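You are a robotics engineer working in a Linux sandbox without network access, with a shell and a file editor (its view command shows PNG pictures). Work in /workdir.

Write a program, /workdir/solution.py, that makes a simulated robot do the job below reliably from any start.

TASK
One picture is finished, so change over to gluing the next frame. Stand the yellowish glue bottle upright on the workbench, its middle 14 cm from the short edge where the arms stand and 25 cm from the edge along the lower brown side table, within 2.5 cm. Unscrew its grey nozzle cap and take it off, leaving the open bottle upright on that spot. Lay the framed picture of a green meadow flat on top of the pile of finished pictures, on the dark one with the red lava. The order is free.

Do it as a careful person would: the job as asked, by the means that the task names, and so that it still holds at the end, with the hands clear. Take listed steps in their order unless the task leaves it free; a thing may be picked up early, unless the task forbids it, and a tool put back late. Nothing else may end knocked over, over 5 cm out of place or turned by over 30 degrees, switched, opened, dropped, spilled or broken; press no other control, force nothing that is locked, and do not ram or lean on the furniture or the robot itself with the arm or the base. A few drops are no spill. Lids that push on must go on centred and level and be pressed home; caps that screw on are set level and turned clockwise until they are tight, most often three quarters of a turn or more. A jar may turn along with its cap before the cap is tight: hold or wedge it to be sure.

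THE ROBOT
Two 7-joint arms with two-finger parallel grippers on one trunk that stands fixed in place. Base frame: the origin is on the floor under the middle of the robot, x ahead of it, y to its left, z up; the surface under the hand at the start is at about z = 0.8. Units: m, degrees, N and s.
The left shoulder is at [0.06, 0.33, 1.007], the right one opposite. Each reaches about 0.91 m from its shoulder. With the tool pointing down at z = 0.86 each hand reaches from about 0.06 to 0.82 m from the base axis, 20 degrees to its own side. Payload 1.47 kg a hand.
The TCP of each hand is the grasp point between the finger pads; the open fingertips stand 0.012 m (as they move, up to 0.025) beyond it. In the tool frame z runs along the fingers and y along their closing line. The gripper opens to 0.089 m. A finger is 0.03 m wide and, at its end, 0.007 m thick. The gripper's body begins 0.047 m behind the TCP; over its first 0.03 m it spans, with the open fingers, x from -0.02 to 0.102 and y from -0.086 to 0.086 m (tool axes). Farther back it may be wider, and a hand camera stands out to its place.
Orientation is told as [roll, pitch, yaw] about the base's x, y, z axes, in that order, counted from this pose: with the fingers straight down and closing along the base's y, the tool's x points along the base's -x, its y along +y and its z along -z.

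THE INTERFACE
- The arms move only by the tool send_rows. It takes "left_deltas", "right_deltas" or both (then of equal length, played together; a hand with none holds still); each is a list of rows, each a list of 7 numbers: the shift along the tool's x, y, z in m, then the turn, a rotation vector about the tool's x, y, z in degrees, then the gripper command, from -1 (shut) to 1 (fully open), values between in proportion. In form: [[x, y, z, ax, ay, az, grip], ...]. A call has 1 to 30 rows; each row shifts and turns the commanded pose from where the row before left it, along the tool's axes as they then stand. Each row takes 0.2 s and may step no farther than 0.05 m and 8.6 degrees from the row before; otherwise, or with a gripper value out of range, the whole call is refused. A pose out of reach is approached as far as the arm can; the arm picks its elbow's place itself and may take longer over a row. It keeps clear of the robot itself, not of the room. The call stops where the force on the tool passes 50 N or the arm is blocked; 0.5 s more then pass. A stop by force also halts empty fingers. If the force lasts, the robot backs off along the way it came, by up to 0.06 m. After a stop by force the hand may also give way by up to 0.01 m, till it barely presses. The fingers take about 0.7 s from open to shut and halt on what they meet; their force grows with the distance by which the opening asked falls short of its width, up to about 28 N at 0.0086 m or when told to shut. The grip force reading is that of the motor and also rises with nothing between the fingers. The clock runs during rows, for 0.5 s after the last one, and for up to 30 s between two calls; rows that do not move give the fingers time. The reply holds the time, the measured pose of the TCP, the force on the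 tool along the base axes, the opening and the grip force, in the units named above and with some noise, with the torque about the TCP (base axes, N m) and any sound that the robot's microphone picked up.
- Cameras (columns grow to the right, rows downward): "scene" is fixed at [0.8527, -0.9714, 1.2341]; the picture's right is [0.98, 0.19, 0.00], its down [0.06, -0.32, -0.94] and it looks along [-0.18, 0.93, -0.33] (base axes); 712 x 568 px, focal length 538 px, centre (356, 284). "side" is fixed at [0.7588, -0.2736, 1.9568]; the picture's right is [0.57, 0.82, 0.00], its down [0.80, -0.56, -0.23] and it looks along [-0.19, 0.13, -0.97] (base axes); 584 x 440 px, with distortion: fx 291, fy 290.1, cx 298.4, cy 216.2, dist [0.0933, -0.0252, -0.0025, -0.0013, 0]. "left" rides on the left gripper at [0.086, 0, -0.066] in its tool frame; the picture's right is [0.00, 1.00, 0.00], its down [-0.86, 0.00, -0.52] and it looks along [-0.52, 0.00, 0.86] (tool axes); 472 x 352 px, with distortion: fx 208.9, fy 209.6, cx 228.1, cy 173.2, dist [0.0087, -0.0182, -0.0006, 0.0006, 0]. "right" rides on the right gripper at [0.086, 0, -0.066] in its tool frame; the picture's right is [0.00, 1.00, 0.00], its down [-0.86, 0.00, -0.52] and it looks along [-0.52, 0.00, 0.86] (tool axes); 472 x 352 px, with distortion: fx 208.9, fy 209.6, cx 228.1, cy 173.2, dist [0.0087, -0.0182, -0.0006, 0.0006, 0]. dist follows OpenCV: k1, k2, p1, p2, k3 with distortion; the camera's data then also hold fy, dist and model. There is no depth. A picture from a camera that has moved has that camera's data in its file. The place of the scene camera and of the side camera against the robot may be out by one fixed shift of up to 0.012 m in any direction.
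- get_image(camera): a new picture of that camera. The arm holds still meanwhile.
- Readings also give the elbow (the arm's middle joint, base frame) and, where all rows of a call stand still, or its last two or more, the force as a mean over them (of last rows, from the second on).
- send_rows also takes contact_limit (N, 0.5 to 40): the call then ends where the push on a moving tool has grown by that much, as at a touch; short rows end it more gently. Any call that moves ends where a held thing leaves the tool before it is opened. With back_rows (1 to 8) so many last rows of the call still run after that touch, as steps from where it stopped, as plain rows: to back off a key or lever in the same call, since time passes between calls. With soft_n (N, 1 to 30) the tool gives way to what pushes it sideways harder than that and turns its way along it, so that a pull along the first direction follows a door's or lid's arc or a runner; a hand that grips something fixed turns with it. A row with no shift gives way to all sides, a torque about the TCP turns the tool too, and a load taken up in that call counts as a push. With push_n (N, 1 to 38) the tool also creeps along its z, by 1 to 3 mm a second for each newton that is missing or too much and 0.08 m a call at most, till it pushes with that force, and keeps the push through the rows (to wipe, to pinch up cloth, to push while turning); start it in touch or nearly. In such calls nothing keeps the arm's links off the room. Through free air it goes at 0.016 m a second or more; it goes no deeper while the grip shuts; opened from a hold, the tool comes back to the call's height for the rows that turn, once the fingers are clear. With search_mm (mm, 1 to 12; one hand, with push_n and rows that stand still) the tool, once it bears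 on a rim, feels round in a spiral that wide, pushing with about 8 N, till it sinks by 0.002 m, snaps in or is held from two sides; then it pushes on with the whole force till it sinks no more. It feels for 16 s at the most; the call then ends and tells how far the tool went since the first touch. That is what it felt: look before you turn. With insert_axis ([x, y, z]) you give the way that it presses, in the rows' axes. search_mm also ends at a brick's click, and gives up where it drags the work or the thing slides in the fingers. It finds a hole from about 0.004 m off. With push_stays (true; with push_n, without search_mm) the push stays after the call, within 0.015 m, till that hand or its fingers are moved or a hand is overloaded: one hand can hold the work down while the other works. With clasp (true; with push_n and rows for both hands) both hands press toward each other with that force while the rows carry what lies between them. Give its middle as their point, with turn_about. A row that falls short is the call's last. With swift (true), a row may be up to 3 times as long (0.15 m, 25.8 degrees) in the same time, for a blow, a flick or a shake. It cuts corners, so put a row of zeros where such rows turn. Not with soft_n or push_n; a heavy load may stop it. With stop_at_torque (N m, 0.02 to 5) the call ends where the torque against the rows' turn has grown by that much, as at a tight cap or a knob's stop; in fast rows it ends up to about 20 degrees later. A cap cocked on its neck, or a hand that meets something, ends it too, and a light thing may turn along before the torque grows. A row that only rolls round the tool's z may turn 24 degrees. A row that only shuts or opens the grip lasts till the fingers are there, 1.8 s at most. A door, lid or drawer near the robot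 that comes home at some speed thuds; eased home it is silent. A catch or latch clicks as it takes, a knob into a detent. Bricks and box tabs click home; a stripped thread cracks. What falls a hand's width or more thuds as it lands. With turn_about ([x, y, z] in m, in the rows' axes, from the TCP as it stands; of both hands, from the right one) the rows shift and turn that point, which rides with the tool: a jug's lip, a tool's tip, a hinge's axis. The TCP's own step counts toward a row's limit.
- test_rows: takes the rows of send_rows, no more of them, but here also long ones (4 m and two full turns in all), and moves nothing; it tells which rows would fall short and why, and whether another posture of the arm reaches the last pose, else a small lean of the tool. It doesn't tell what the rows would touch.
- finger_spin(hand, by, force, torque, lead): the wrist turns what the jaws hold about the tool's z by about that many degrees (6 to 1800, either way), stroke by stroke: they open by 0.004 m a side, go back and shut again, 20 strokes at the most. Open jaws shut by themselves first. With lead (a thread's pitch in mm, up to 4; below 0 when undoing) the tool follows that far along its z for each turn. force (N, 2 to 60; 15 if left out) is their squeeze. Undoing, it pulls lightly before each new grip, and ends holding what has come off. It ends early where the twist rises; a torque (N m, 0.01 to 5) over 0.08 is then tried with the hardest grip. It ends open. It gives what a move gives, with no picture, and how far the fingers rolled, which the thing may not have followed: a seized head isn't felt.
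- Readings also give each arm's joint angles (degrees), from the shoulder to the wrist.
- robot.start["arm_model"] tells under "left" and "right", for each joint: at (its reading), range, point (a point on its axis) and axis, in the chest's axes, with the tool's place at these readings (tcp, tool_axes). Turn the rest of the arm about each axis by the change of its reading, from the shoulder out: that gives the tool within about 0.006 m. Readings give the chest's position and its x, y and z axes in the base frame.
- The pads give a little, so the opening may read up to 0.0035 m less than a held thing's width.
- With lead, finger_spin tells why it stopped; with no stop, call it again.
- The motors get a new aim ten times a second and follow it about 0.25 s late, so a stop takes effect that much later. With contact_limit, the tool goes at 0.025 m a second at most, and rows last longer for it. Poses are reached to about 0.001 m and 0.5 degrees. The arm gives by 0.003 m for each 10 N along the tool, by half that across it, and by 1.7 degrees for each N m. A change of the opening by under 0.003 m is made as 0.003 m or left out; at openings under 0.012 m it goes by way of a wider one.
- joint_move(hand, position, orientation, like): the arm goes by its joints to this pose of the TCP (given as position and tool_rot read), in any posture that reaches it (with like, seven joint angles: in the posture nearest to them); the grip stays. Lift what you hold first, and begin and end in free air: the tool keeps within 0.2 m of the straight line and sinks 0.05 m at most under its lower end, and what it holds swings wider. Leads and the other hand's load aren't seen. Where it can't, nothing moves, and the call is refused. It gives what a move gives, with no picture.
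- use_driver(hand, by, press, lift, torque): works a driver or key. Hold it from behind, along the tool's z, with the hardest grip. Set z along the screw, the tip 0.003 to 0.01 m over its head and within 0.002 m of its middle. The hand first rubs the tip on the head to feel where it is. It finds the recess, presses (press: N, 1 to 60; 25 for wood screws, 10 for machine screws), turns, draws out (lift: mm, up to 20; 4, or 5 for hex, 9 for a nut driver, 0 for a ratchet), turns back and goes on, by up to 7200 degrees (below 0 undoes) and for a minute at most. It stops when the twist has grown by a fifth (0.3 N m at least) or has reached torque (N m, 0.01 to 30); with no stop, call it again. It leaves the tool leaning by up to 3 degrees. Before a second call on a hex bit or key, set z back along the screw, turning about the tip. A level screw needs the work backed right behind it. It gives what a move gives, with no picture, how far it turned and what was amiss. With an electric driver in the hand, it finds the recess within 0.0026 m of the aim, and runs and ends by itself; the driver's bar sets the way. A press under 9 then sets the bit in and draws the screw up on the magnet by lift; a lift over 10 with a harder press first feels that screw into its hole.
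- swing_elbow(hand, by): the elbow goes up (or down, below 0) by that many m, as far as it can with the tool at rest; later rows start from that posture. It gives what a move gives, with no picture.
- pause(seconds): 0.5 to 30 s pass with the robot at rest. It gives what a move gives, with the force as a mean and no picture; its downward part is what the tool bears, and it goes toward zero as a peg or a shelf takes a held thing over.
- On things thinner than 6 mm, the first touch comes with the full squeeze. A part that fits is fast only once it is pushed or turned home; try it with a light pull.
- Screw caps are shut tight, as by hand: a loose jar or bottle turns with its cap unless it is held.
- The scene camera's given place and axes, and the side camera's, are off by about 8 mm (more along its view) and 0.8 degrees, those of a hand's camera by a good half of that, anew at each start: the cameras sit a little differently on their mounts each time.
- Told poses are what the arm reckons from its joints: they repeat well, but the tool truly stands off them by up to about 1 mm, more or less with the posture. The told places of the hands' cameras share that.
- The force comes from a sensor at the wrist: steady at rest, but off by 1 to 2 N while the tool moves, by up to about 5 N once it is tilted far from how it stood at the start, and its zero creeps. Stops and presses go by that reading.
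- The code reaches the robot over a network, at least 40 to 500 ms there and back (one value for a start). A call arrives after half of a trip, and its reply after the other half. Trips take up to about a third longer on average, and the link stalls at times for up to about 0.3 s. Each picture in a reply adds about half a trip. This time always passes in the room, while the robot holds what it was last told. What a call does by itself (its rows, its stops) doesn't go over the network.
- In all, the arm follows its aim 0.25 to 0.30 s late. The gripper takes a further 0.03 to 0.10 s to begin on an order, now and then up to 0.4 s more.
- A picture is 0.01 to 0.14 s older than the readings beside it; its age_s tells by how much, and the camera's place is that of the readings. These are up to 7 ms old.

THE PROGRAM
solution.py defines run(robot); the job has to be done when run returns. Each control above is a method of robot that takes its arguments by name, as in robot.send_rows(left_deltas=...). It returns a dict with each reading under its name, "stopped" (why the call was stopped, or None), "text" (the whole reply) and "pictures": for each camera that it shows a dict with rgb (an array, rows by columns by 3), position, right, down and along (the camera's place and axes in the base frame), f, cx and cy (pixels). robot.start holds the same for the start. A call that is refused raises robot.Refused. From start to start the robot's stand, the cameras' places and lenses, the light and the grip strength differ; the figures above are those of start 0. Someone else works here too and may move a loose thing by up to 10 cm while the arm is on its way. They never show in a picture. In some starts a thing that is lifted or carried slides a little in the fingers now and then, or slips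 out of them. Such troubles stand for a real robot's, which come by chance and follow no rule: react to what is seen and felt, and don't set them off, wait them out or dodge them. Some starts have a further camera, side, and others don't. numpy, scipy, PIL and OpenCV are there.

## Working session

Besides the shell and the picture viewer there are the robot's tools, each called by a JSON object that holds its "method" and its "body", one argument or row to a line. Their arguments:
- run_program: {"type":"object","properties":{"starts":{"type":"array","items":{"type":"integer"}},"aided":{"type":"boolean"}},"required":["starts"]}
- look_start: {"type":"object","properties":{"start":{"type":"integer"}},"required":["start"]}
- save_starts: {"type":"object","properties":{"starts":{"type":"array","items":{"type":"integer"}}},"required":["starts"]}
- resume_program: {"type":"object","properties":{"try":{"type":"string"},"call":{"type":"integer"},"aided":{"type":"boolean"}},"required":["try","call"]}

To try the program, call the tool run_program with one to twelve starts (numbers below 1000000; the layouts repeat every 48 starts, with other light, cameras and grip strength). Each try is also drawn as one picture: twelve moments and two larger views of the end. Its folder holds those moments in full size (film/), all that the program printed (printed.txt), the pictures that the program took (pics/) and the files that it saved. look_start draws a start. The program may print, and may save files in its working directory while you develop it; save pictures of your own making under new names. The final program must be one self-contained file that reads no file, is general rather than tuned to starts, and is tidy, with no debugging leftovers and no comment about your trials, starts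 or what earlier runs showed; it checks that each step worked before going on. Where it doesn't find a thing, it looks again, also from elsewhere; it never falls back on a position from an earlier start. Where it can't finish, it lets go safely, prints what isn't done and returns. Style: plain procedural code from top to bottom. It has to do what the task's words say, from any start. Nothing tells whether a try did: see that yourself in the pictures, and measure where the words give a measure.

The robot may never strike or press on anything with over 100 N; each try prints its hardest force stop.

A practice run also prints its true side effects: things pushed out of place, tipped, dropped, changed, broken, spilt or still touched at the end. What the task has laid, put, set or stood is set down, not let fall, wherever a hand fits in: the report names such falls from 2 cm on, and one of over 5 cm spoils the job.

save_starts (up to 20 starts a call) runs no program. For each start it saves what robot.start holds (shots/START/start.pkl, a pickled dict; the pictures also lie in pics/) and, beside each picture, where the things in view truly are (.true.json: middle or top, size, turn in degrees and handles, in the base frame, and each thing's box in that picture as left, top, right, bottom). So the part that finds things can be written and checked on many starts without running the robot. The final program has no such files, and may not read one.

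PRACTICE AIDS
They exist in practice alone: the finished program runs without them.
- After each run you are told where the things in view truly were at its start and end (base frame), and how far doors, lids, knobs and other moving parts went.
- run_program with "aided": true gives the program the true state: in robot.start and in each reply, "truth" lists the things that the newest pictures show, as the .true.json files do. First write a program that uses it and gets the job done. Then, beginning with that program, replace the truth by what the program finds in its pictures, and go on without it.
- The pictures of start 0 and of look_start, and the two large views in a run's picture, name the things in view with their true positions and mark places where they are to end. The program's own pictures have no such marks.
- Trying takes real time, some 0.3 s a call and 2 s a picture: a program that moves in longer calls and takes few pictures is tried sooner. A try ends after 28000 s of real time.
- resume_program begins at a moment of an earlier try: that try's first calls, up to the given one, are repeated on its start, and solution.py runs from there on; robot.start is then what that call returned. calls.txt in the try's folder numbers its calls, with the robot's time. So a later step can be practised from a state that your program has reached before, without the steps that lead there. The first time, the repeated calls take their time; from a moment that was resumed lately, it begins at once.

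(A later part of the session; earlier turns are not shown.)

```bash
cd /workdir; mkdir -p dev; cat > dev/tab.py <<'E'
import json,glob,pickle
for s in range(48):
    th={}
    for f in glob.glob(f'shots/{s}/pics/*.true.json'):
        for t in json.load(open(f))['things']: th[t['name']]=t
    d=pickle.load(open(f'shots/{s}/start.pkl','rb'))
    def g(n):
        t=th.get(n)
        if not t: return 'none'
        c=t.get('centre',t.get('top'))
        return '%.3f %.3f %.3f %4d'%(*c,t.get('yaw',0))
    print(s,'B',g('glue bottle'),'C',g('nozzle cap')[:12],'M',g('framed meadow picture'),'V',g('framed volcano picture'),'E',g('empty picture frame'),'S',g('staple gun'),'W',g('workbench front'),len(d['pictures']), set(th)-{'glue bottle','nozzle cap','framed meadow picture','framed volcano picture','empty picture frame','staple gun','staple gun lever','workbench front'} or '')
for s in range(48):
    d=pickle.load(open(f'shots/{s}/start.pkl','rb'))
    th={}
    for f in glob.glob(f'shots/{s}/pics/*.true.json'):
        for t in json.load(open(f))['things']: th[t['name']]=t
    print(s,d['left_position'],d['right_position'],d['chest position'],d['scene']['position'] if 'scene' in d else d['pictures']['scene']['position'],th['glue bottle']['size'],th['nozzle cap']['size'],th['framed meadow picture']['size'], d['pictures']['left']['rgb'].shape, d['pictures']['left']['f'])
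E
python3 dev/tab.py
```

```text
0 B 0.475 0.146 0.834  -26 C 0.515 0.229  M 0.780 0.190 0.877  -90 V 0.928 -0.202 0.877  -86 E 0.438 0.144 0.811  -92 S 0.476 -0.366 0.811  -73 W 0.490 -0.030 0.800  -90 4 
1 B 0.375 0.146 0.834  -26 C 0.415 0.229  M 0.680 0.190 0.877  -90 V 0.828 -0.202 0.877  -86 E 0.338 0.144 0.811  -92 S 0.376 -0.366 0.811  -73 W 0.390 -0.030 0.800  -90 4 {'magazine catch', 'board offcut', 'staple magazine', 'pine test block'}
2 B 0.425 0.146 0.834  -26 C 0.465 0.229  M 0.730 0.190 0.877  -90 V 0.878 -0.202 0.877  -86 E 0.388 0.144 0.811  -92 S 0.426 -0.366 0.811  -73 W 0.440 -0.030 0.800  -90 4 {'magazine catch', 'board offcut', 'staple magazine'}
3 B 0.475 0.146 0.834  -26 C 0.515 0.229  M 0.780 0.190 0.877  -90 V 0.928 -0.202 0.877  -86 E 0.438 0.144 0.811  -92 S 0.476 -0.366 0.811  -73 W 0.490 -0.030 0.800  -90 4 {'staple magazine'}
4 B 0.375 0.146 0.834  -26 C 0.415 0.229  M 0.680 0.190 0.877  -90 V 0.828 -0.202 0.877  -86 E 0.338 0.144 0.811  -92 S 0.376 -0.366 0.811  -73 W 0.390 -0.030 0.800  -90 4 {'magazine catch', 'board offcut', 'staple magazine', 'pine test block'}
5 B 0.425 0.146 0.834  -26 C 0.465 0.229  M 0.730 0.190 0.877  -90 V 0.878 -0.202 0.877  -86 E 0.388 0.144 0.811  -92 S 0.426 -0.366 0.811  -73 W 0.440 -0.030 0.800  -90 4 {'framed lagoon picture', 'pine test block', 'magazine catch', 'framed night sky picture', 'board offcut', 'staple magazine'}
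6 B 0.475 0.146 0.834  -26 C 0.515 0.229  M 0.780 0.190 0.877  -90 V 0.928 -0.202 0.877  -86 E 0.438 0.144 0.811  -92 S 0.476 -0.366 0.811  -73 W 0.490 -0.030 0.800  -90 4 {'staple magazine'}
7 B 0.375 0.146 0.834  -26 C 0.415 0.229  M 0.680 0.190 0.877  -90 V 0.828 -0.202 0.877  -86 E 0.338 0.144 0.811  -92 S 0.376 -0.366 0.811  -73 W 0.390 -0.030 0.800  -90 4 
8 B 0.425 0.146 0.834  -26 C 0.465 0.229  M 0.730 0.190 0.877  -90 V 0.878 -0.202 0.877  -86 E 0.388 0.144 0.811  -92 S 0.426 -0.366 0.811  -73 W 0.440 -0.030 0.800  -90 4 {'magazine catch', 'board offcut', 'staple magazine'}
9 B 0.475 0.146 0.834  -26 C 0.515 0.229  M 0.780 0.190 0.877  -90 V 0.928 -0.202 0.877  -86 E 0.438 0.144 0.811  -92 S 0.476 -0.366 0.811  -73 W 0.490 -0.030 0.800  -90 4 {'magazine catch', 'board offcut', 'staple magazine'}
10 B 0.375 0.146 0.834  -26 C 0.415 0.229  M 0.680 0.190 0.877  -90 V 0.828 -0.202 0.877  -86 E 0.338 0.144 0.811  -92 S 0.376 -0.366 0.811  -73 W 0.390 -0.030 0.800  -90 4 {'magazine catch', 'board offcut', 'staple magazine', 'pine test block'}
11 B 0.425 0.146 0.834  -26 C 0.465 0.229  M 0.730 0.190 0.877  -90 V 0.878 -0.202 0.877  -86 E 0.388 0.144 0.811  -92 S 0.426 -0.366 0.811  -73 W 0.440 -0.030 0.800  -90 4 {'board offcut', 'staple magazine'}
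12 B 0.475 0.146 0.834  -26 C 0.515 0.229  M 0.780 0.190 0.877  -90 V 0.928 -0.202 0.877  -86 E 0.438 0.144 0.811  -92 S 0.476 -0.366 0.811  -73 W 0.490 -0.030 0.800  -90 4 {'board offcut', 'staple magazine', 'pine test block'}
13 B 0.375 0.146 0.834  -26 C 0.415 0.229  M 0.680 0.190 0.877  -90 V 0.828 -0.202 0.877  -86 E 0.338 0.144 0.811  -92 S 0.376 -0.366 0.811  -73 W 0.390 -0.030 0.800  -90 4 {'magazine catch', 'board offcut', 'staple magazine'}
14 B 0.425 0.146 0.834  -26 C 0.465 0.229  M 0.730 0.190 0.877  -90 V 0.878 -0.202 0.877  -86 E 0.388 0.144 0.811  -92 S 0.426 -0.366 0.811  -73 W 0.440 -0.030 0.800  -90 4 {'framed lagoon picture', 'magazine catch', 'framed night sky picture', 'board offcut', 'staple magazine'}
15 B 0.475 0.146 0.834  -26 C 0.514 0.229  M 0.780 0.190 0.877  -90 V 0.928 -0.201 0.877  -86 E 0.437 0.144 0.811  -92 S 0.476 -0.366 0.811  -73 W 0.490 -0.030 0.800  -90 4 
16 B 0.375 0.146 0.834  -26 C 0.414 0.229  M 0.680 0.190 0.877  -90 V 0.828 -0.201 0.877  -86 E 0.337 0.144 0.811  -92 S 0.376 -0.366 0.811  -73 W 0.390 -0.030 0.800  -90 4 {'magazine catch', 'board offcut', 'staple magazine'}
17 B 0.425 0.146 0.834  -26 C 0.465 0.229  M 0.730 0.190 0.877  -90 V 0.878 -0.202 0.877  -86 E 0.388 0.144 0.811  -92 S 0.426 -0.366 0.811  -73 W 0.440 -0.030 0.800  -90 4 {'framed lagoon picture', 'magazine catch', 'framed night sky picture', 'board offcut', 'staple magazine', 'packing tape roll'}
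18 B 0.475 0.146 0.834  -26 C 0.515 0.229  M 0.780 0.190 0.877  -90 V 0.928 -0.202 0.877  -86 E 0.438 0.144 0.811  -92 S 0.476 -0.366 0.811  -73 W 0.490 -0.030 0.800  -90 4 {'staple magazine'}
19 B 0.375 0.146 0.834  -26 C 0.415 0.229  M 0.680 0.190 0.877  -90 V 0.828 -0.202 0.877  -86 E 0.338 0.144 0.811  -92 S 0.376 -0.366 0.811  -73 W 0.390 -0.030 0.800  -90 4 {'magazine catch', 'board offcut', 'staple magazine', 'pine test block'}
20 B 0.425 0.146 0.834  -26 C 0.465 0.229  M 0.730 0.190 0.877  -90 V 0.878 -0.202 0.877  -86 E 0.388 0.144 0.811  -92 S 0.426 -0.366 0.811  -73 W 0.440 -0.030 0.800  -90 4 {'board offcut', 'staple magazine'}
21 B 0.375 0.146 0.834  -26 C 0.415 0.229  M 0.680 0.190 0.877  -90 V 0.828 -0.202 0.877  -86 E 0.338 0.144 0.811  -92 S 0.376 -0.366 0.811  -73 W 0.390 -0.030 0.800  -90 4 {'staple magazine', 'pine test block'}
22 B 0.425 0.146 0.834  -26 C 0.464 0.229  M 0.730 0.190 0.877  -90 V 0.878 -0.201 0.877  -86 E 0.387 0.144 0.811  -92 S 0.426 -0.366 0.811  -73 W 0.440 -0.030 0.800  -90 4 {'magazine catch', 'board offcut', 'staple magazine'}
23 B 0.375 0.146 0.834  -26 C 0.415 0.229  M 0.680 0.190 0.877  -90 V 0.828 -0.202 0.877  -86 E 0.338 0.144 0.811  -92 S 0.376 -0.366 0.811  -73 W 0.390 -0.030 0.800  -90 4 {'magazine catch', 'board offcut', 'staple magazine'}
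24 B 0.425 0.146 0.834  -26 C 0.465 0.229  M 0.730 0.190 0.877  -90 V 0.878 -0.202 0.877  -86 E 0.388 0.144 0.811  -92 S 0.426 -0.366 0.811  -73 W 0.440 -0.030 0.800  -90 4 {'magazine catch', 'board offcut', 'staple magazine', 'pine test block'}
25 B 0.375 0.146 0.834  -26 C 0.414 0.229  M 0.680 0.190 0.877  -90 V 0.828 -0.201 0.877  -86 E 0.337 0.144 0.811  -92 S 0.376 -0.366 0.811  -73 W 0.390 -0.030 0.800  -90 4 {'magazine catch', 'board offcut', 'staple magazine'}
26 B 0.425 0.146 0.834  -26 C 0.464 0.229  M 0.730 0.190 0.877  -90 V 0.878 -0.201 0.877  -86 E 0.387 0.144 0.811  -92 S 0.426 -0.366 0.811  -73 W 0.440 -0.030 0.800  -90 4 
27 B 0.425 0.146 0.834  -26 C 0.465 0.229  M 0.730 0.190 0.877  -90 V 0.878 -0.202 0.877  -86 E 0.388 0.144 0.811  -92 S 0.426 -0.366 0.811  -73 W 0.440 -0.030 0.800  -90 4 {'staple magazine'}
28 B 0.425 0.146 0.834  -26 C 0.465 0.229  M 0.730 0.190 0.877  -90 V 0.878 -0.202 0.877  -86 E 0.388 0.144 0.811  -92 S 0.426 -0.366 0.811  -73 W 0.440 -0.030 0.800  -90 4 {'magazine catch', 'board offcut', 'staple magazine'}
29 B 0.425 0.146 0.834  -26 C 0.465 0.229  M 0.730 0.190 0.877  -90 V 0.878 -0.202 0.877  -86 E 0.388 0.144 0.811  -92 S 0.426 -0.366 0.811  -73 W 0.440 -0.030 0.800  -90 4 {'framed lagoon picture', 'magazine catch', 'framed night sky picture', 'board offcut', 'staple magazine'}
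30 B 0.425 0.146 0.834  -26 C 0.465 0.229  M 0.730 0.190 0.877  -90 V 0.878 -0.202 0.877  -86 E 0.388 0.144 0.811  -92 S 0.426 -0.366 0.811  -73 W 0.440 -0.030 0.800  -90 4 {'magazine catch', 'board offcut', 'staple magazine'}
31 B 0.425 0.146 0.834  -26 C 0.464 0.229  M 0.730 0.190 0.877  -90 V 0.878 -0.201 0.877  -86 E 0.387 0.144 0.811  -92 S 0.426 -0.366 0.811  -73 W 0.440 -0.030 0.800  -90 4 {'framed lagoon picture', 'magazine catch', 'framed night sky picture', 'board offcut', 'staple magazine'}
32 B 0.425 0.146 0.834  -26 C 0.465 0.229  M 0.730 0.190 0.877  -90 V 0.878 -0.202 0.877  -86 E 0.388 0.144 0.811  -92 S 0.426 -0.366 0.811  -73 W 0.440 -0.030 0.800  -90 4 {'framed lagoon picture', 'magazine catch', 'framed night sky picture', 'board offcut', 'staple magazine', 'packing tape roll'}
33 B 0.425 0.146 0.834  -26 C 0.465 0.229  M 0.730 0.190 0.877  -90 V 0.878 -0.202 0.877  -86 E 0.388 0.144 0.811  -92 S 0.426 -0.366 0.811  -73 W 0.440 -0.030 0.800  -90 4 {'magazine catch', 'board offcut', 'staple magazine', 'pine test block'}
34 B 0.425 0.146 0.834  -26 C 0.465 0.229  M 0.730 0.190 0.877  -90 V 0.878 -0.202 0.877  -86 E 0.388 0.144 0.811  -92 S 0.426 -0.366 0.811  -73 W 0.440 -0.030 0.800  -90 4 {'magazine catch', 'staple magazine'}
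35 B 0.425 0.146 0.834  -26 C 0.465 0.229  M 0.730 0.190 0.877  -90 V 0.878 -0.202 0.877  -86 E 0.388 0.144 0.811  -92 S 0.426 -0.366 0.811  -73 W 0.440 -0.030 0.800  -90 4 {'staple magazine'}
36 B 0.425 0.146 0.834  -26 C 0.465 0.229  M 0.730 0.190 0.877  -90 V 0.878 -0.202 0.877  -86 E 0.388 0.144 0.811  -92 S 0.426 -0.366 0.811  -73 W 0.440 -0.030 0.800  -90 4 {'magazine catch', 'board offcut', 'framed night sky picture', 'staple magazine'}
37 B 0.425 0.146 0.834  -26 C 0.465 0.229  M 0.730 0.190 0.877  -90 V 0.878 -0.202 0.877  -86 E 0.388 0.144 0.811  -92 S 0.426 -0.366 0.811  -73 W 0.440 -0.030 0.800  -90 4 {'magazine catch', 'board offcut', 'staple magazine', 'pine test block'}
38 B 0.425 0.146 0.834  -26 C 0.465 0.229  M 0.730 0.190 0.877  -90 V 0.878 -0.202 0.877  -86 E 0.388 0.144 0.811  -92 S 0.426 -0.366 0.811  -73 W 0.440 -0.030 0.800  -90 4 {'magazine catch', 'board offcut', 'staple magazine'}
39 B 0.425 0.146 0.834  -26 C 0.465 0.229  M 0.730 0.190 0.877  -90 V 0.878 -0.202 0.877  -86 E 0.388 0.144 0.811  -92 S 0.426 -0.366 0.811  -73 W 0.440 -0.030 0.800  -90 4 {'magazine catch', 'board offcut', 'staple magazine'}
40 B 0.425 0.146 0.834  -26 C 0.465 0.229  M 0.730 0.190 0.877  -90 V 0.878 -0.202 0.877  -86 E 0.388 0.144 0.811  -92 S 0.426 -0.366 0.811  -73 W 0.440 -0.030 0.800  -90 4 {'magazine catch', 'staple magazine'}
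41 B 0.425 0.146 0.834  -26 C 0.464 0.229  M 0.730 0.190 0.877  -90 V 0.878 -0.201 0.877  -86 E 0.387 0.144 0.811  -92 S 0.426 -0.366 0.811  -73 W 0.440 -0.030 0.800  -90 4 {'staple magazine', 'pine test block'}
42 B 0.425 0.146 0.834  -26 C 0.465 0.229  M 0.730 0.190 0.877  -90 V 0.878 -0.202 0.877  -86 E 0.388 0.144 0.811  -92 S 0.426 -0.366 0.811  -73 W 0.440 -0.030 0.800  -90 4 {'board offcut', 'staple magazine'}
43 B 0.425 0.146 0.834  -26 C 0.464 0.229  M 0.730 0.190 0.877  -90 V 0.878 -0.201 0.877  -86 E 0.387 0.144 0.811  -92 S 0.426 -0.366 0.811  -73 W 0.440 -0.030 0.800  -90 4 {'magazine catch', 'board offcut', 'staple magazine'}
44 B 0.425 0.146 0.834  -26 C 0.465 0.229  M 0.730 0.190 0.877  -90 V 0.878 -0.202 0.877  -86 E 0.388 0.144 0.811  -92 S 0.426 -0.366 0.811  -73 W 0.440 -0.030 0.800  -90 4 
45 B 0.425 0.146 0.834  -26 C 0.465 0.229  M 0.730 0.190 0.877  -90 V 0.878 -0.202 0.877  -86 E 0.388 0.144 0.811  -92 S 0.426 -0.366 0.811  -73 W 0.440 -0.030 0.800  -90 4 {'magazine catch', 'board offcut', 'staple magazine', 'pine test block'}
46 B 0.425 0.146 0.834  -26 C 0.465 0.229  M 0.730 0.190 0.877  -90 V 0.878 -0.202 0.877  -86 E 0.388 0.144 0.811  -92 S 0.426 -0.366 0.811  -73 W 0.440 -0.030 0.800  -90 4 {'framed lagoon picture', 'pine test block', 'magazine catch', 'framed night sky picture', 'board offcut', 'staple magazine'}
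47 B 0.425 0.146 0.834  -26 C 0.465 0.229  M 0.730 0.190 0.877  -90 V 0.878 -0.202 0.877  -86 E 0.388 0.144 0.811  -92 S 0.426 -0.366 0.811  -73 W 0.440 -0.030 0.800  -90 4 {'board offcut', 'staple magazine'}
0 [0.4064, 0.2226, 1.0965] [0.3833, -0.0806, 1.1176] [0.0001, -0.0, 1.0068] [ 0.8527 -0.9714  1.2341] [0.068, 0.068, 0.132] [0.03, 0.03, 0.076] [0.356, 0.279, 0.022] (352, 472, 3) 208.9
1 [0.4053, 0.2248, 1.064] [0.3784, -0.1006, 1.0613] [0.0, -0.0001, 1.0071] [ 0.9431 -0.8654  1.3549] [0.068, 0.068, 0.132] [0.03, 0.03, 0.076] [0.356, 0.279, 0.022] (352, 472, 3) 208.9
2 [0.4162, 0.2006, 1.0921] [0.3766, -0.1072, 1.107] [-0.0, 0.0, 1.007] [ 1.3016 -0.6363  1.3489] [0.068, 0.068, 0.132] [0.03, 0.03, 0.076] [0.356, 0.279, 0.022] (352, 472, 3) 208.9
3 [0.3378, 0.1983, 1.1163] [0.3639, -0.1444, 1.1473] [0.0, -0.0001, 1.0069] [ 1.008  -0.9215  1.2403] [0.068, 0.068, 0.132] [0.03, 0.03, 0.076] [0.356, 0.279, 0.022] (352, 472, 3) 208.9
4 [0.4101, 0.2148, 1.0581] [0.3707, -0.1252, 1.0725] [0.0001, -0.0, 1.0069] [ 0.5884 -0.9433  1.3815] [0.068, 0.068, 0.132] [0.03, 0.03, 0.076] [0.356, 0.279, 0.022] (352, 472, 3) 208.9
5 [0.3981, 0.236, 1.0778] [0.4308, -0.1689, 1.0623] [0.0001, 0.0, 1.007] [ 1.6188 -0.8578  1.2803] [0.068, 0.068, 0.132] [0.03, 0.03, 0.076] [0.356, 0.279, 0.022] (352, 472, 3) 208.9
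6 [0.3565, 0.1615, 1.1231] [0.3714, -0.1227, 1.1296] [-0.0001, 0.0001, 1.0071] [ 1.3128 -0.7179  1.2637] [0.068, 0.068, 0.132] [0.03, 0.03, 0.076] [0.356, 0.279, 0.022] (352, 472, 3) 208.9
7 [0.3767, 0.2694, 1.126] [0.3845, -0.0732, 1.1347] [0.0, 0.0, 1.0069] [1.2    0.6828 1.3197] [0.068, 0.068, 0.132] [0.03, 0.03, 0.076] [0.356, 0.279, 0.022] (352, 472, 3) 208.9
8 [0.3477, 0.1804, 1.1305] [0.374, -0.1154, 1.1225] [0.0001, -0.0001, 1.007] [ 1.4669 -0.4934  1.154 ] [0.068, 0.068, 0.132] [0.03, 0.03, 0.076] [0.356, 0.279, 0.022] (352, 472, 3) 208.9
9 [0.4069, 0.2205, 1.0954] [0.373, -0.12, 1.0686] [-0.0001, -0.0001, 1.0069] [ 0.2457 -0.8767  1.3371] [0.068, 0.068, 0.132] [0.03, 0.03, 0.076] [0.356, 0.279, 0.022] (352, 472, 3) 208.9
10 [0.4194, 0.2628, 1.068] [0.382, -0.0865, 1.0943] [0.0001, 0.0001, 1.007] [ 0.7823 -0.9642  1.2342] [0.068, 0.068, 0.132] [0.03, 0.03, 0.076] [0.356, 0.279, 0.022] (352, 472, 3) 208.9
11 [0.3478, 0.18, 1.1015] [0.384, -0.0741, 1.1053] [0.0003, -0.0001, 1.007] [0.747  0.9597 1.2339] [0.068, 0.068, 0.132] [0.03, 0.03, 0.076] [0.356, 0.279, 0.022] (352, 472, 3) 208.9
12 [0.412, 0.2117, 1.0562] [0.3648, -0.1431, 1.1361] [0.0002, 0.0, 1.007] [ 1.1782 -0.7828  1.3652] [0.068, 0.068, 0.132] [0.03, 0.03, 0.076] [0.356, 0.279, 0.022] (352, 472, 3) 208.9
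13 [0.3911, 0.247, 1.1012] [0.3846, -0.0754, 1.0611] [-0.0001, -0.0, 1.007] [0.2856 0.9323 1.2577] [0.068, 0.068, 0.132] [0.03, 0.03, 0.076] [0.356, 0.279, 0.022] (352, 472, 3) 208.9
14 [0.382, 0.2617, 1.1501] [0.4389, -0.1465, 1.0514] [-0.0001, -0.0, 1.0072] [0.4619 0.9738 1.192 ] [0.068, 0.068, 0.132] [0.03, 0.03, 0.076] [0.356, 0.279, 0.022] (352, 472, 3) 208.9
15 [0.4056, 0.2238, 1.0703] [0.3812, -0.0906, 1.1543] [-0.0, -0.0001, 1.007] [ 1.5186 -0.3195  1.3879] [0.068, 0.068, 0.132] [0.03, 0.03, 0.076] [0.356, 0.279, 0.022] (352, 472, 3) 208.9
16 [0.3894, 0.2502, 1.0807] [0.3809, -0.0909, 1.074] [-0.0001, -0.0002, 1.0069] [ 1.71   -0.5365  1.4508] [0.068, 0.068, 0.132] [0.03, 0.03, 0.076] [0.356, 0.279, 0.022] (352, 472, 3) 208.9
17 [0.3528, 0.1688, 1.1497] [0.4298, -0.1719, 1.0561] [0.0, -0.0, 1.0073] [0.7121 0.9859 1.1287] [0.068, 0.068, 0.132] [0.03, 0.03, 0.076] [0.356, 0.279, 0.022] (352, 472, 3) 208.9
18 [0.4225, 0.1887, 1.0658] [0.3745, -0.1146, 1.1388] [-0.0001, 0.0, 1.0071] [ 1.4998 -0.3673  1.3891] [0.068, 0.068, 0.132] [0.03, 0.03, 0.076] [0.356, 0.279, 0.022] (352, 472, 3) 208.9
19 [0.3545, 0.1652, 1.0982] [0.3742, -0.1159, 1.1161] [0.0001, 0.0001, 1.007] [ 0.7564 -0.9791  1.1979] [0.068, 0.068, 0.132] [0.03, 0.03, 0.076] [0.356, 0.279, 0.022] (352, 472, 3) 208.9
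20 [0.3389, 0.1964, 1.1163] [0.3756, -0.1104, 1.1352] [-0.0001, 0.0001, 1.007] [ 1.0373 -0.9018  1.1755] [0.068, 0.068, 0.132] [0.03, 0.03, 0.076] [0.356, 0.279, 0.022] (352, 472, 3) 208.9
21 [0.3993, 0.2341, 1.0837] [0.3809, -0.0896, 1.1453] [0.0, -0.0001, 1.0069] [0.1605 0.9089 1.1814] [0.068, 0.068, 0.132] [0.03, 0.03, 0.076] [0.356, 0.279, 0.022] (352, 472, 3) 208.9
22 [0.4054, 0.2232, 1.0957] [0.3823, -0.0862, 1.0692] [0.0001, 0.0001, 1.0071] [ 1.7099 -0.6183  1.4738] [0.068, 0.068, 0.132] [0.03, 0.03, 0.076] [0.356, 0.279, 0.022] (352, 472, 3) 208.9
23 [0.3558, 0.1646, 1.1029] [0.3707, -0.1261, 1.1151] [0.0001, 0.0001, 1.0069] [ 0.8446 -0.9307  1.2863] [0.068, 0.068, 0.132] [0.03, 0.03, 0.076] [0.356, 0.279, 0.022] (352, 472, 3) 208.9
24 [0.4054, 0.2238, 1.0755] [0.3734, -0.1186, 1.1171] [0.0, -0.0001, 1.0071] [ 0.0657 -0.8145  1.314 ] [0.068, 0.068, 0.132] [0.03, 0.03, 0.076] [0.356, 0.279, 0.022] (352, 472, 3) 208.9
25 [0.4091, 0.2165, 1.066] [0.3681, -0.1348, 1.0924] [-0.0002, 0.0001, 1.0071] [0.3493 1.2304 1.5173] [0.068, 0.068, 0.132] [0.03, 0.03, 0.076] [0.356, 0.279, 0.022] (352, 472, 3) 208.9
26 [0.3195, 0.2259, 1.1492] [0.3815, -0.0875, 1.1532] [0.0, -0.0001, 1.0068] [ 0.6949 -0.9829  1.2562] [0.068, 0.068, 0.132] [0.03, 0.03, 0.076] [0.356, 0.279, 0.022] (352, 472, 3) 208.9
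27 [0.3794, 0.2646, 1.1076] [0.3822, -0.0854, 1.1203] [-0.0, 0.0001, 1.0071] [ 1.4743 -0.3108  1.3819] [0.068, 0.068, 0.132] [0.03, 0.03, 0.076] [0.356, 0.279, 0.022] (352, 472, 3) 208.9
28 [0.3774, 0.2674, 1.118] [0.3723, -0.1213, 1.1031] [-0.0, -0.0, 1.0071] [1.0397 1.2284 1.3361] [0.068, 0.068, 0.132] [0.03, 0.03, 0.076] [0.356, 0.279, 0.022] (352, 472, 3) 208.9
29 [0.3277, 0.2143, 1.1472] [0.453, -0.0944, 1.047] [-0.0001, -0.0002, 1.0071] [ 0.7449 -0.9525  1.3294] [0.068, 0.068, 0.132] [0.03, 0.03, 0.076] [0.356, 0.279, 0.022] (352, 472, 3) 208.9
30 [0.3401, 0.1946, 1.1332] [0.3725, -0.1217, 1.1131] [-0.0001, 0.0001, 1.0069] [1.5232 0.1063 1.3656] [0.068, 0.068, 0.132] [0.03, 0.03, 0.076] [0.356, 0.279, 0.022] (352, 472, 3) 208.9
31 [0.3499, 0.1757, 1.1425] [0.4424, -0.1355, 1.0608] [0.0001, 0.0, 1.007] [ 0.74   -0.9726  1.2714] [0.068, 0.068, 0.132] [0.03, 0.03, 0.076] [0.356, 0.279, 0.022] (352, 472, 3) 208.9
32 [0.388, 0.2516, 1.1254] [0.4301, -0.1703, 1.0561] [0.0, 0.0002, 1.007] [ 1.1091 -0.8277  1.2907] [0.068, 0.068, 0.132] [0.03, 0.03, 0.076] [0.356, 0.279, 0.022] (352, 472, 3) 208.9
33 [0.4201, 0.194, 1.0488] [0.3788, -0.0988, 1.093] [0.0, -0.0001, 1.0069] [ 1.5075 -0.3586  1.2442] [0.068, 0.068, 0.132] [0.03, 0.03, 0.076] [0.356, 0.279, 0.022] (352, 472, 3) 208.9
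34 [0.3351, 0.2025, 1.1433] [0.3714, -0.1227, 1.1191] [0.0001, -0.0001, 1.007] [1.141  1.2115 1.2374] [0.068, 0.068, 0.132] [0.03, 0.03, 0.076] [0.356, 0.279, 0.022] (352, 472, 3) 208.9
35 [0.3828, 0.26, 1.1022] [0.3776, -0.1039, 1.1258] [-0.0, -0.0001, 1.0069] [1.4682 0.3417 1.3506] [0.068, 0.068, 0.132] [0.03, 0.03, 0.076] [0.356, 0.279, 0.022] (352, 472, 3) 208.9
36 [0.3795, 0.2655, 1.1337] [0.4332, -0.1624, 1.0695] [0.0001, -0.0, 1.0068] [ 1.4495 -0.5145  1.1794] [0.068, 0.068, 0.132] [0.03, 0.03, 0.076] [0.356, 0.279, 0.022] (352, 472, 3) 208.9
37 [0.3824, 0.2608, 1.0758] [0.3798, -0.0959, 1.0903] [-0.0, 0.0, 1.007] [0.5949 0.9923 1.1355] [0.068, 0.068, 0.132] [0.03, 0.03, 0.076] [0.356, 0.279, 0.022] (352, 472, 3) 208.9
38 [0.342, 0.1917, 1.1127] [0.364, -0.1451, 1.0838] [-0.0, -0.0001, 1.007] [0.4153 0.931  1.3181] [0.068, 0.068, 0.132] [0.03, 0.03, 0.076] [0.356, 0.279, 0.022] (352, 472, 3) 208.9
39 [0.3488, 0.1762, 1.1069] [0.3648, -0.1423, 1.1173] [0.0, -0.0, 1.0068] [ 1.2349 -0.7013  1.3557] [0.068, 0.068, 0.132] [0.03, 0.03, 0.076] [0.356, 0.279, 0.022] (352, 472, 3) 208.9
40 [0.3868, 0.2541, 1.0964] [0.3687, -0.1313, 1.1029] [-0.0, 0.0001, 1.007] [1.5278 0.2359 1.2836] [0.068, 0.068, 0.132] [0.03, 0.03, 0.076] [0.356, 0.279, 0.022] (352, 472, 3) 208.9
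41 [0.4096, 0.2153, 1.0852] [0.3794, -0.0978, 1.1383] [0.0001, -0.0, 1.007] [ 0.6629 -0.9612  1.3326] [0.068, 0.068, 0.132] [0.03, 0.03, 0.076] [0.356, 0.279, 0.022] (352, 472, 3) 208.9
42 [0.3308, 0.2102, 1.1479] [0.3847, -0.0723, 1.0913] [-0.0, 0.0, 1.0071] [ 0.648  -0.9922  1.2365] [0.068, 0.068, 0.132] [0.03, 0.03, 0.076] [0.356, 0.279, 0.022] (352, 472, 3) 208.9
43 [0.3371, 0.1983, 1.1384] [0.3683, -0.1333, 1.1009] [-0.0003, 0.0003, 1.0071] [ 1.4423 -0.4957  1.2464] [0.068, 0.068, 0.132] [0.03, 0.03, 0.076] [0.356, 0.279, 0.022] (352, 472, 3) 208.9
44 [0.4085, 0.2181, 1.1011] [0.3833, -0.0769, 1.1481] [0.0002, 0.0001, 1.0071] [ 1.2191 -0.7424  1.2997] [0.068, 0.068, 0.132] [0.03, 0.03, 0.076] [0.356, 0.279, 0.022] (352, 472, 3) 208.9
45 [0.3984, 0.2358, 1.0534] [0.3743, -0.116, 1.1174] [-0.0, 0.0001, 1.007] [ 1.1758 -0.7637  1.3316] [0.068, 0.068, 0.132] [0.03, 0.03, 0.076] [0.356, 0.279, 0.022] (352, 472, 3) 208.9
46 [0.392, 0.2451, 1.0962] [0.4346, -0.1606, 1.0657] [0.0, 0.0, 1.0069] [ 1.384  -0.6259  1.1324] [0.068, 0.068, 0.132] [0.03, 0.03, 0.076] [0.356, 0.279, 0.022] (352, 472, 3) 208.9
47 [0.3545, 0.1659, 1.1215] [0.366, -0.14, 1.144] [-0.0001, -0.0001, 1.007] [0.8208 1.2828 1.3513] [0.068, 0.068, 0.132] [0.03, 0.03, 0.076] [0.356, 0.279, 0.022] (352, 472, 3) 208.9
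```

```bash
cd /workdir; cat > dev/mont.py <<'E'
import sys,cv2,numpy as np
def mont(files,cols,out,scale=1.0):
    ims=[cv2.imread(f) for f in files]
    ims=[cv2.resize(i,None,fx=scale,fy=scale,interpolation=cv2.INTER_AREA if scale<1 else cv2.INTER_CUBIC) for i in ims]
    h=max(i.shape[0] for i in ims); w=max(i.shape[1] for i in ims)
    rows=(len(ims)+cols-1)//cols
    M=np.zeros((rows*h,cols*w,3),np.uint8)
    for k,i in enumerate(ims):
        M[k//cols*h:k//cols*h+i.shape[0],k%cols*w:k%cols*w+i.shape[1]]=i
    cv2.imwrite(out,M)
if __name__=='__main__':
    mont(sys.argv[4:],int(sys.argv[2]),sys.argv[1],float(sys.argv[3]))
E
python3 dev/mont.py dev/m1.png 2 1 shots/{7,11,30,35}/pics/000_scene.png; python3 dev/mont.py dev/m2.png 2 1 shots/{13,8,24,47}/pics/000_scene.png; python3 dev/mont.py dev/m3.png 2 1.5 shots/{1,5}/pics/000_{right,left}.png; cat shots/5/pics/000_scene.true.json shots/17/pics/000_*.true.json | grep -o '{"name": "[^}]*}' | sort -u | cut -c1-220
```

```text
{"name": "board offcut", "centre": [0.419, -0.493, 0.776], "size": [0.015, 0.035, 0.002], "yaw": -90.0, "tilt": 0, "foot_top_z": [0.775, 0.777], "box": [171, 273, 181, 282]}
{"name": "board offcut", "centre": [0.419, -0.493, 0.776], "size": [0.015, 0.035, 0.002], "yaw": -90.0, "tilt": 0, "foot_top_z": [0.775, 0.777], "box": [21, 88, 38, 110]}
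{"name": "board offcut", "centre": [0.419, -0.493, 0.776], "size": [0.015, 0.035, 0.002], "yaw": -90.0, "tilt": 0, "foot_top_z": [0.775, 0.777], "box": [68, 398, 79, 407]}
{"name": "board offcut", "centre": [0.419, -0.493, 0.776], "size": [0.015, 0.035, 0.002], "yaw": -90.0, "tilt": 0, "foot_top_z": [0.775, 0.777]}
{"name": "board offcut", "centre": [0.493, -0.383, 0.801], "size": [0.017, 0.016, 0.002], "yaw": -90.0, "tilt": 0, "foot_top_z": [0.8, 0.802], "box": [99, 144, 107, 153]}
{"name": "board offcut", "centre": [0.493, -0.383, 0.801], "size": [0.017, 0.016, 0.002], "yaw": -90.0, "tilt": 0, "foot_top_z": [0.8, 0.802]}
{"name": "empty picture frame", "centre": [0.388, 0.144, 0.811], "size": [0.356, 0.279, 0.022], "yaw": -92.0, "tilt": 0, "foot_top_z": [0.8, 0.822], "box": [101, 30, 325, 182]}
{"name": "empty picture frame", "centre": [0.388, 0.144, 0.811], "size": [0.356, 0.279, 0.022], "yaw": -92.0, "tilt": 0, "foot_top_z": [0.8, 0.822], "box": [231, 84, 355, 199]}
{"name": "empty picture frame", "centre": [0.388, 0.144, 0.811], "size": [0.356, 0.279, 0.022], "yaw": -92.0, "tilt": 0, "foot_top_z": [0.8, 0.822], "box": [266, 275, 444, 346]}
{"name": "empty picture frame", "centre": [0.388, 0.144, 0.811], "size": [0.356, 0.279, 0.022], "yaw": -92.0, "tilt": 0, "foot_top_z": [0.8, 0.822], "box": [302, -28, 490, 179]}
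{"name": "empty picture frame", "centre": [0.388, 0.144, 0.811], "size": [0.356, 0.279, 0.022], "yaw": -92.0, "tilt": 0, "foot_top_z": [0.8, 0.822], "box": [373, 358, 675, 483]}
{"name": "framed lagoon picture", "centre": [0.818, -0.198, 0.833], "size": [0.356, 0.279, 0.022], "yaw": -1.0, "tilt": 0, "foot_top_z": [0.822, 0.844], "box": [143, 221, 288, 249]}
{"name": "framed lagoon picture", "centre": [0.818, -0.198, 0.833], "size": [0.356, 0.279, 0.022], "yaw": -1.0, "tilt": 0, "foot_top_z": [0.822, 0.844], "box": [230, 378, 540, 493]}
{"name": "framed lagoon picture", "centre": [0.818, -0.198, 0.833], "size": [0.356, 0.279, 0.022], "yaw": -1.0, "tilt": 0, "foot_top_z": [0.822, 0.844], "box": [25, 217, 128, 239]}
{"name": "framed lagoon picture", "centre": [0.818, -0.198, 0.833], "size": [0.356, 0.279, 0.022], "yaw": -1.0, "tilt": 0, "foot_top_z": [0.822, 0.844], "box": [253, 223, 320, 295]}
{"name": "framed lagoon picture", "centre": [0.818, -0.198, 0.833], "size": [0.356, 0.279, 0.022], "yaw": -1.0, "tilt": 0, "foot_top_z": [0.822, 0.844], "box": [48, 313, 289, 376]}
{"name": "framed meadow picture", "centre": [0.73, 0.19, 0.877], "size": [0.356, 0.279, 0.022], "yaw": -90.0, "tilt": 0, "foot_top_z": [0.866, 0.888], "box": [156, 216, 316, 293]}
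{"name": "framed meadow picture", "centre": [0.73, 0.19, 0.877], "size": [0.356, 0.279, 0.022], "yaw": -90.0, "tilt": 0, "foot_top_z": [0.866, 0.888], "box": [303, 219, 489, 319]}
{"name": "framed meadow picture", "centre": [0.73, 0.19, 0.877], "size": [0.356, 0.279, 0.022], "yaw": -90.0, "tilt": 0, "foot_top_z": [0.866, 0.888], "box": [312, 119, 448, 251]}
{"name": "framed meadow picture", "centre": [0.73, 0.19, 0.877], "size": [0.356, 0.279, 0.022], "yaw": -90.0, "tilt": 0, "foot_top_z": [0.866, 0.888], "box": [387, 273, 644, 356]}
{"name": "framed meadow picture", "centre": [0.73, 0.19, 0.877], "size": [0.356, 0.279, 0.022], "yaw": -90.0, "tilt": 0, "foot_top_z": [0.866, 0.888], "box": [67, 333, 380, 467]}
{"name": "framed night sky picture", "centre": [0.827, -0.194, 0.855], "size": [0.356, 0.279, 0.022], "yaw": -90.0, "tilt": 0, "foot_top_z": [0.844, 0.866], "box": [139, 248, 307, 297]}
{"name": "framed night sky picture", "centre": [0.827, -0.194, 0.855], "size": [0.356, 0.279, 0.022], "yaw": -90.0, "tilt": 0, "foot_top_z": [0.844, 0.866], "box": [14, 236, 170, 303]}
{"name": "framed night sky picture", "centre": [0.827, -0.194, 0.855], "size": [0.356, 0.279, 0.022], "yaw": -90.0, "tilt": 0, "foot_top_z": [0.844, 0.866], "box": [218, 350, 354, 475]}
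{"name": "framed night sky picture", "centre": [0.827, -0.194, 0.855], "size": [0.356, 0.279, 0.022], "yaw": -90.0, "tilt": 0, "foot_top_z": [0.844, 0.866], "box": [254, 221, 377, 319]}
{"name": "framed night sky picture", "centre": [0.827, -0.194, 0.855], "size": [0.356, 0.279, 0.022], "yaw": -90.0, "tilt": 0, "foot_top_z": [0.844, 0.866], "box": [61, 298, 262, 369]}
{"name": "framed volcano picture", "centre": [0.878, -0.202, 0.877], "size": [0.356, 0.279, 0.022], "yaw": -86.0, "tilt": 0, "foot_top_z": [0.866, 0.888], "box": [127, 271, 298, 337]}
{"name": "framed volcano picture", "centre": [0.878, -0.202, 0.877], "size": [0.356, 0.279, 0.022], "yaw": -86.0, "tilt": 0, "foot_top_z": [0.866, 0.888], "box": [14, 255, 171, 318]}
{"name": "framed volcano picture", "centre": [0.878, -0.202, 0.877], "size": [0.356, 0.279, 0.022], "yaw": -86.0, "tilt": 0, "foot_top_z": [0.866, 0.888], "box": [229, 327, 569, 478]}
{"name": "framed volcano picture", "centre": [0.878, -0.202, 0.877], "size": [0.356, 0.279, 0.022], "yaw": -86.0, "tilt": 0, "foot_top_z": [0.866, 0.888], "box": [265, 231, 411, 389]}
{"name": "framed volcano picture", "centre": [0.878, -0.202, 0.877], "size": [0.356, 0.279, 0.022], "yaw": -86.0, "tilt": 0, "foot_top_z": [0.866, 0.888], "box": [30, 287, 236, 355]}
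{"name": "glue bottle", "centre": [0.425, 0.146, 0.834], "size": [0.068, 0.068, 0.132], "yaw": -26.0, "tilt": 90, "foot_top_z": [0.796, 0.872], "box": [179, 112, 243, 164]}
{"name": "glue bottle", "centre": [0.425, 0.146, 0.834], "size": [0.068, 0.068, 0.132], "yaw": -26.0, "tilt": 90, "foot_top_z": [0.796, 0.872], "box": [282, 131, 317, 158]}
{"name": "glue bottle", "centre": [0.425, 0.146, 0.834], "size": [0.068, 0.068, 0.132], "yaw": -26.0, "tilt": 90, "foot_top_z": [0.796, 0.872], "box": [351, 282, 412, 318]}
{"name": "glue bottle", "centre": [0.425, 0.146, 0.834], "size": [0.068, 0.068, 0.132], "yaw": -26.0, "tilt": 90, "foot_top_z": [0.796, 0.872], "box": [397, 73, 490, 151]}
{"name": "glue bottle", "centre": [0.425, 0.146, 0.834], "size": [0.068, 0.068, 0.132], "yaw": -26.0, "tilt": 90, "foot_top_z": [0.796, 0.872], "box": [442, 356, 502, 428]}
{"name": "magazine catch", "centre": [0.456, -0.429, 0.811], "handles": [[0.445, -0.432, 0.811]], "moves": "turns", "axis": [0.0, 0.0, -1.0], "pivot": [0.46, -0.421, 0.811], "now": -0.0, "shut_open": [0.0, 28.0], "box": 
{"name": "magazine catch", "centre": [0.456, -0.429, 0.811], "handles": [[0.445, -0.432, 0.811]], "moves": "turns", "axis": [0.0, 0.0, -1.0], "pivot": [0.46, -0.421, 0.811], "now": -0.0, "shut_open": [0.0, 28.0], "box": 
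{"name": "magazine catch", "centre": [0.456, -0.429, 0.811], "handles": [[0.445, -0.432, 0.811]], "moves": "turns", "axis": [0.0, 0.0, -1.0], "pivot": [0.46, -0.421, 0.811], "now": -0.0, "shut_open": [0.0, 28.0], "box": 
{"name": "magazine catch", "centre": [0.456, -0.429, 0.811], "handles": [[0.445, -0.432, 0.811]], "moves": "turns", "axis": [0.0, 0.0, -1.0], "pivot": [0.46, -0.421, 0.811], "now": -0.0, "shut_open": [0.0, 28.0]}
{"name": "nozzle cap", "centre": [0.465, 0.229, 0.834], "size": [0.03, 0.03, 0.076], "yaw": -26.0, "tilt": 90, "foot_top_z": [0.817, 0.85], "box": [236, 146, 272, 167]}
{"name": "nozzle cap", "centre": [0.465, 0.229, 0.834], "size": [0.03, 0.03, 0.076], "yaw": -26.0, "tilt": 90, "foot_top_z": [0.817, 0.85], "box": [314, 130, 334, 141]}
{"name": "nozzle cap", "centre": [0.465, 0.229, 0.834], "size": [0.03, 0.03, 0.076], "yaw": -26.0, "tilt": 90, "foot_top_z": [0.817, 0.85], "box": [409, 290, 427, 298]}
{"name": "nozzle cap", "centre": [0.465, 0.229, 0.834], "size": [0.03, 0.03, 0.076], "yaw": -26.0, "tilt": 90, "foot_top_z": [0.817, 0.85], "box": [452, 396, 478, 431]}
{"name": "nozzle cap", "centre": [0.465, 0.229, 0.834], "size": [0.03, 0.03, 0.076], "yaw": -26.0, "tilt": 90, "foot_top_z": [0.817, 0.85], "box": [461, 126, 490, 153]}
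{"name": "packing tape roll", "centre": [0.411, -0.538, 0.799], "size": [0.076, 0.074, 0.048], "yaw": -90.0, "tilt": 0, "foot_top_z": [0.775, 0.823], "box": [-32, 67, 27, 127]}
{"name": "packing tape roll", "centre": [0.411, -0.538, 0.799], "size": [0.076, 0.074, 0.048], "yaw": -90.0, "tilt": 0, "foot_top_z": [0.775, 0.823], "box": [146, 275, 176, 299]}
{"name": "packing tape roll", "centre": [0.411, -0.538, 0.799], "size": [0.076, 0.074, 0.048], "yaw": -90.0, "tilt": 0, "foot_top_z": [0.775, 0.823], "box": [363, 296, 396, 317]}
{"name": "packing tape roll", "centre": [0.411, -0.538, 0.799], "size": [0.076, 0.074, 0.048], "yaw": -90.0, "tilt": 0, "foot_top_z": [0.775, 0.823]}
{"name": "pine test block", "centre": [0.73, 0.19, 0.817], "size": [0.16, 0.07, 0.035], "yaw": -90.0, "tilt": 0, "foot_top_z": [0.8, 0.835], "box": [511, 342, 557, 358]}
{"name": "staple gun lever", "centre": [0.382, -0.368, 0.811], "handles": [[0.38, -0.384, 0.811]], "moves": "turns", "axis": [0.0, 0.0, 1.0], "pivot": [0.388, -0.321, 0.811], "now": -0.0, "shut_open": [0.0, 26.0], "box":
{"name": "staple gun lever", "centre": [0.382, -0.368, 0.811], "handles": [[0.38, -0.384, 0.811]], "moves": "turns", "axis": [0.0, 0.0, 1.0], "pivot": [0.388, -0.321, 0.811], "now": -0.0, "shut_open": [0.0, 26.0], "box":
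{"name": "staple gun lever", "centre": [0.382, -0.368, 0.811], "handles": [[0.38, -0.384, 0.811]], "moves": "turns", "axis": [0.0, 0.0, 1.0], "pivot": [0.388, -0.321, 0.811], "now": -0.0, "shut_open": [0.0, 26.0], "box":
{"name": "staple gun lever", "centre": [0.382, -0.368, 0.811], "handles": [[0.38, -0.384, 0.811]], "moves": "turns", "axis": [0.0, 0.0, 1.0], "pivot": [0.388, -0.321, 0.811], "now": -0.0, "shut_open": [0.0, 26.0], "box":
{"name": "staple gun lever", "centre": [0.382, -0.368, 0.811], "handles": [[0.38, -0.384, 0.811]], "moves": "turns", "axis": [0.0, 0.0, 1.0], "pivot": [0.388, -0.321, 0.811], "now": -0.0, "shut_open": [0.0, 26.0], "box":
{"name": "staple gun", "centre": [0.426, -0.366, 0.811], "size": [0.139, 0.022, 0.066], "yaw": -73.0, "tilt": 90, "foot_top_z": [0.8, 0.822], "box": [-33, 111, 15, 161]}
{"name": "staple gun", "centre": [0.426, -0.366, 0.811], "size": [0.139, 0.022, 0.066], "yaw": -73.0, "tilt": 90, "foot_top_z": [0.8, 0.822], "box": [123, 345, 194, 389]}
{"name": "staple gun", "centre": [0.426, -0.366, 0.811], "size": [0.139, 0.022, 0.066], "yaw": -73.0, "tilt": 90, "foot_top_z": [0.8, 0.822], "box": [192, 227, 221, 273]}
{"name": "staple gun", "centre": [0.426, -0.366, 0.811], "size": [0.139, 0.022, 0.066], "yaw": -73.0, "tilt": 90, "foot_top_z": [0.8, 0.822], "box": [359, 311, 421, 336]}
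{"name": "staple gun", "centre": [0.426, -0.366, 0.811], "size": [0.139, 0.022, 0.066], "yaw": -73.0, "tilt": 90, "foot_top_z": [0.8, 0.822], "box": [63, 71, 152, 144]}
{"name": "staple magazine", "centre": [0.462, -0.386, 0.811], "handles": [[0.472, -0.43, 0.811]], "moves": "slides", "axis": [0.29, -0.96, 0.0], "now": 0.0003, "shut_open": [0.0, 0.09], "box": [116, 355, 191, 390]}
{"name": "staple magazine", "centre": [0.462, -0.386, 0.811], "handles": [[0.472, -0.43, 0.811]], "moves": "slides", "axis": [0.29, -0.96, 0.0], "now": 0.0003, "shut_open": [0.0, 0.09], "box": [194, 237, 219, 275]}
{"name": "staple magazine", "centre": [0.462, -0.386, 0.811], "handles": [[0.472, -0.43, 0.811]], "moves": "slides", "axis": [0.29, -0.96, 0.0], "now": 0.0003, "shut_open": [0.0, 0.09], "box": [357, 311, 390, 333]}
{"name": "staple magazine", "centre": [0.462, -0.386, 0.811], "handles": [[0.472, -0.43, 0.811]], "moves": "slides", "axis": [0.29, -0.96, 0.0], "now": 0.0003, "shut_open": [0.0, 0.09], "box": [57, 132, 67, 145]}
{"name": "staple magazine", "centre": [0.462, -0.386, 0.811], "handles": [[0.472, -0.43, 0.811]], "moves": "slides", "axis": [0.29, -0.96, 0.0], "now": 0.0003, "shut_open": [0.0, 0.09]}
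{"name": "workbench front", "top": [0.44, -0.03, 0.8], "size": [0.72, 0.34], "yaw": -90.0}
```

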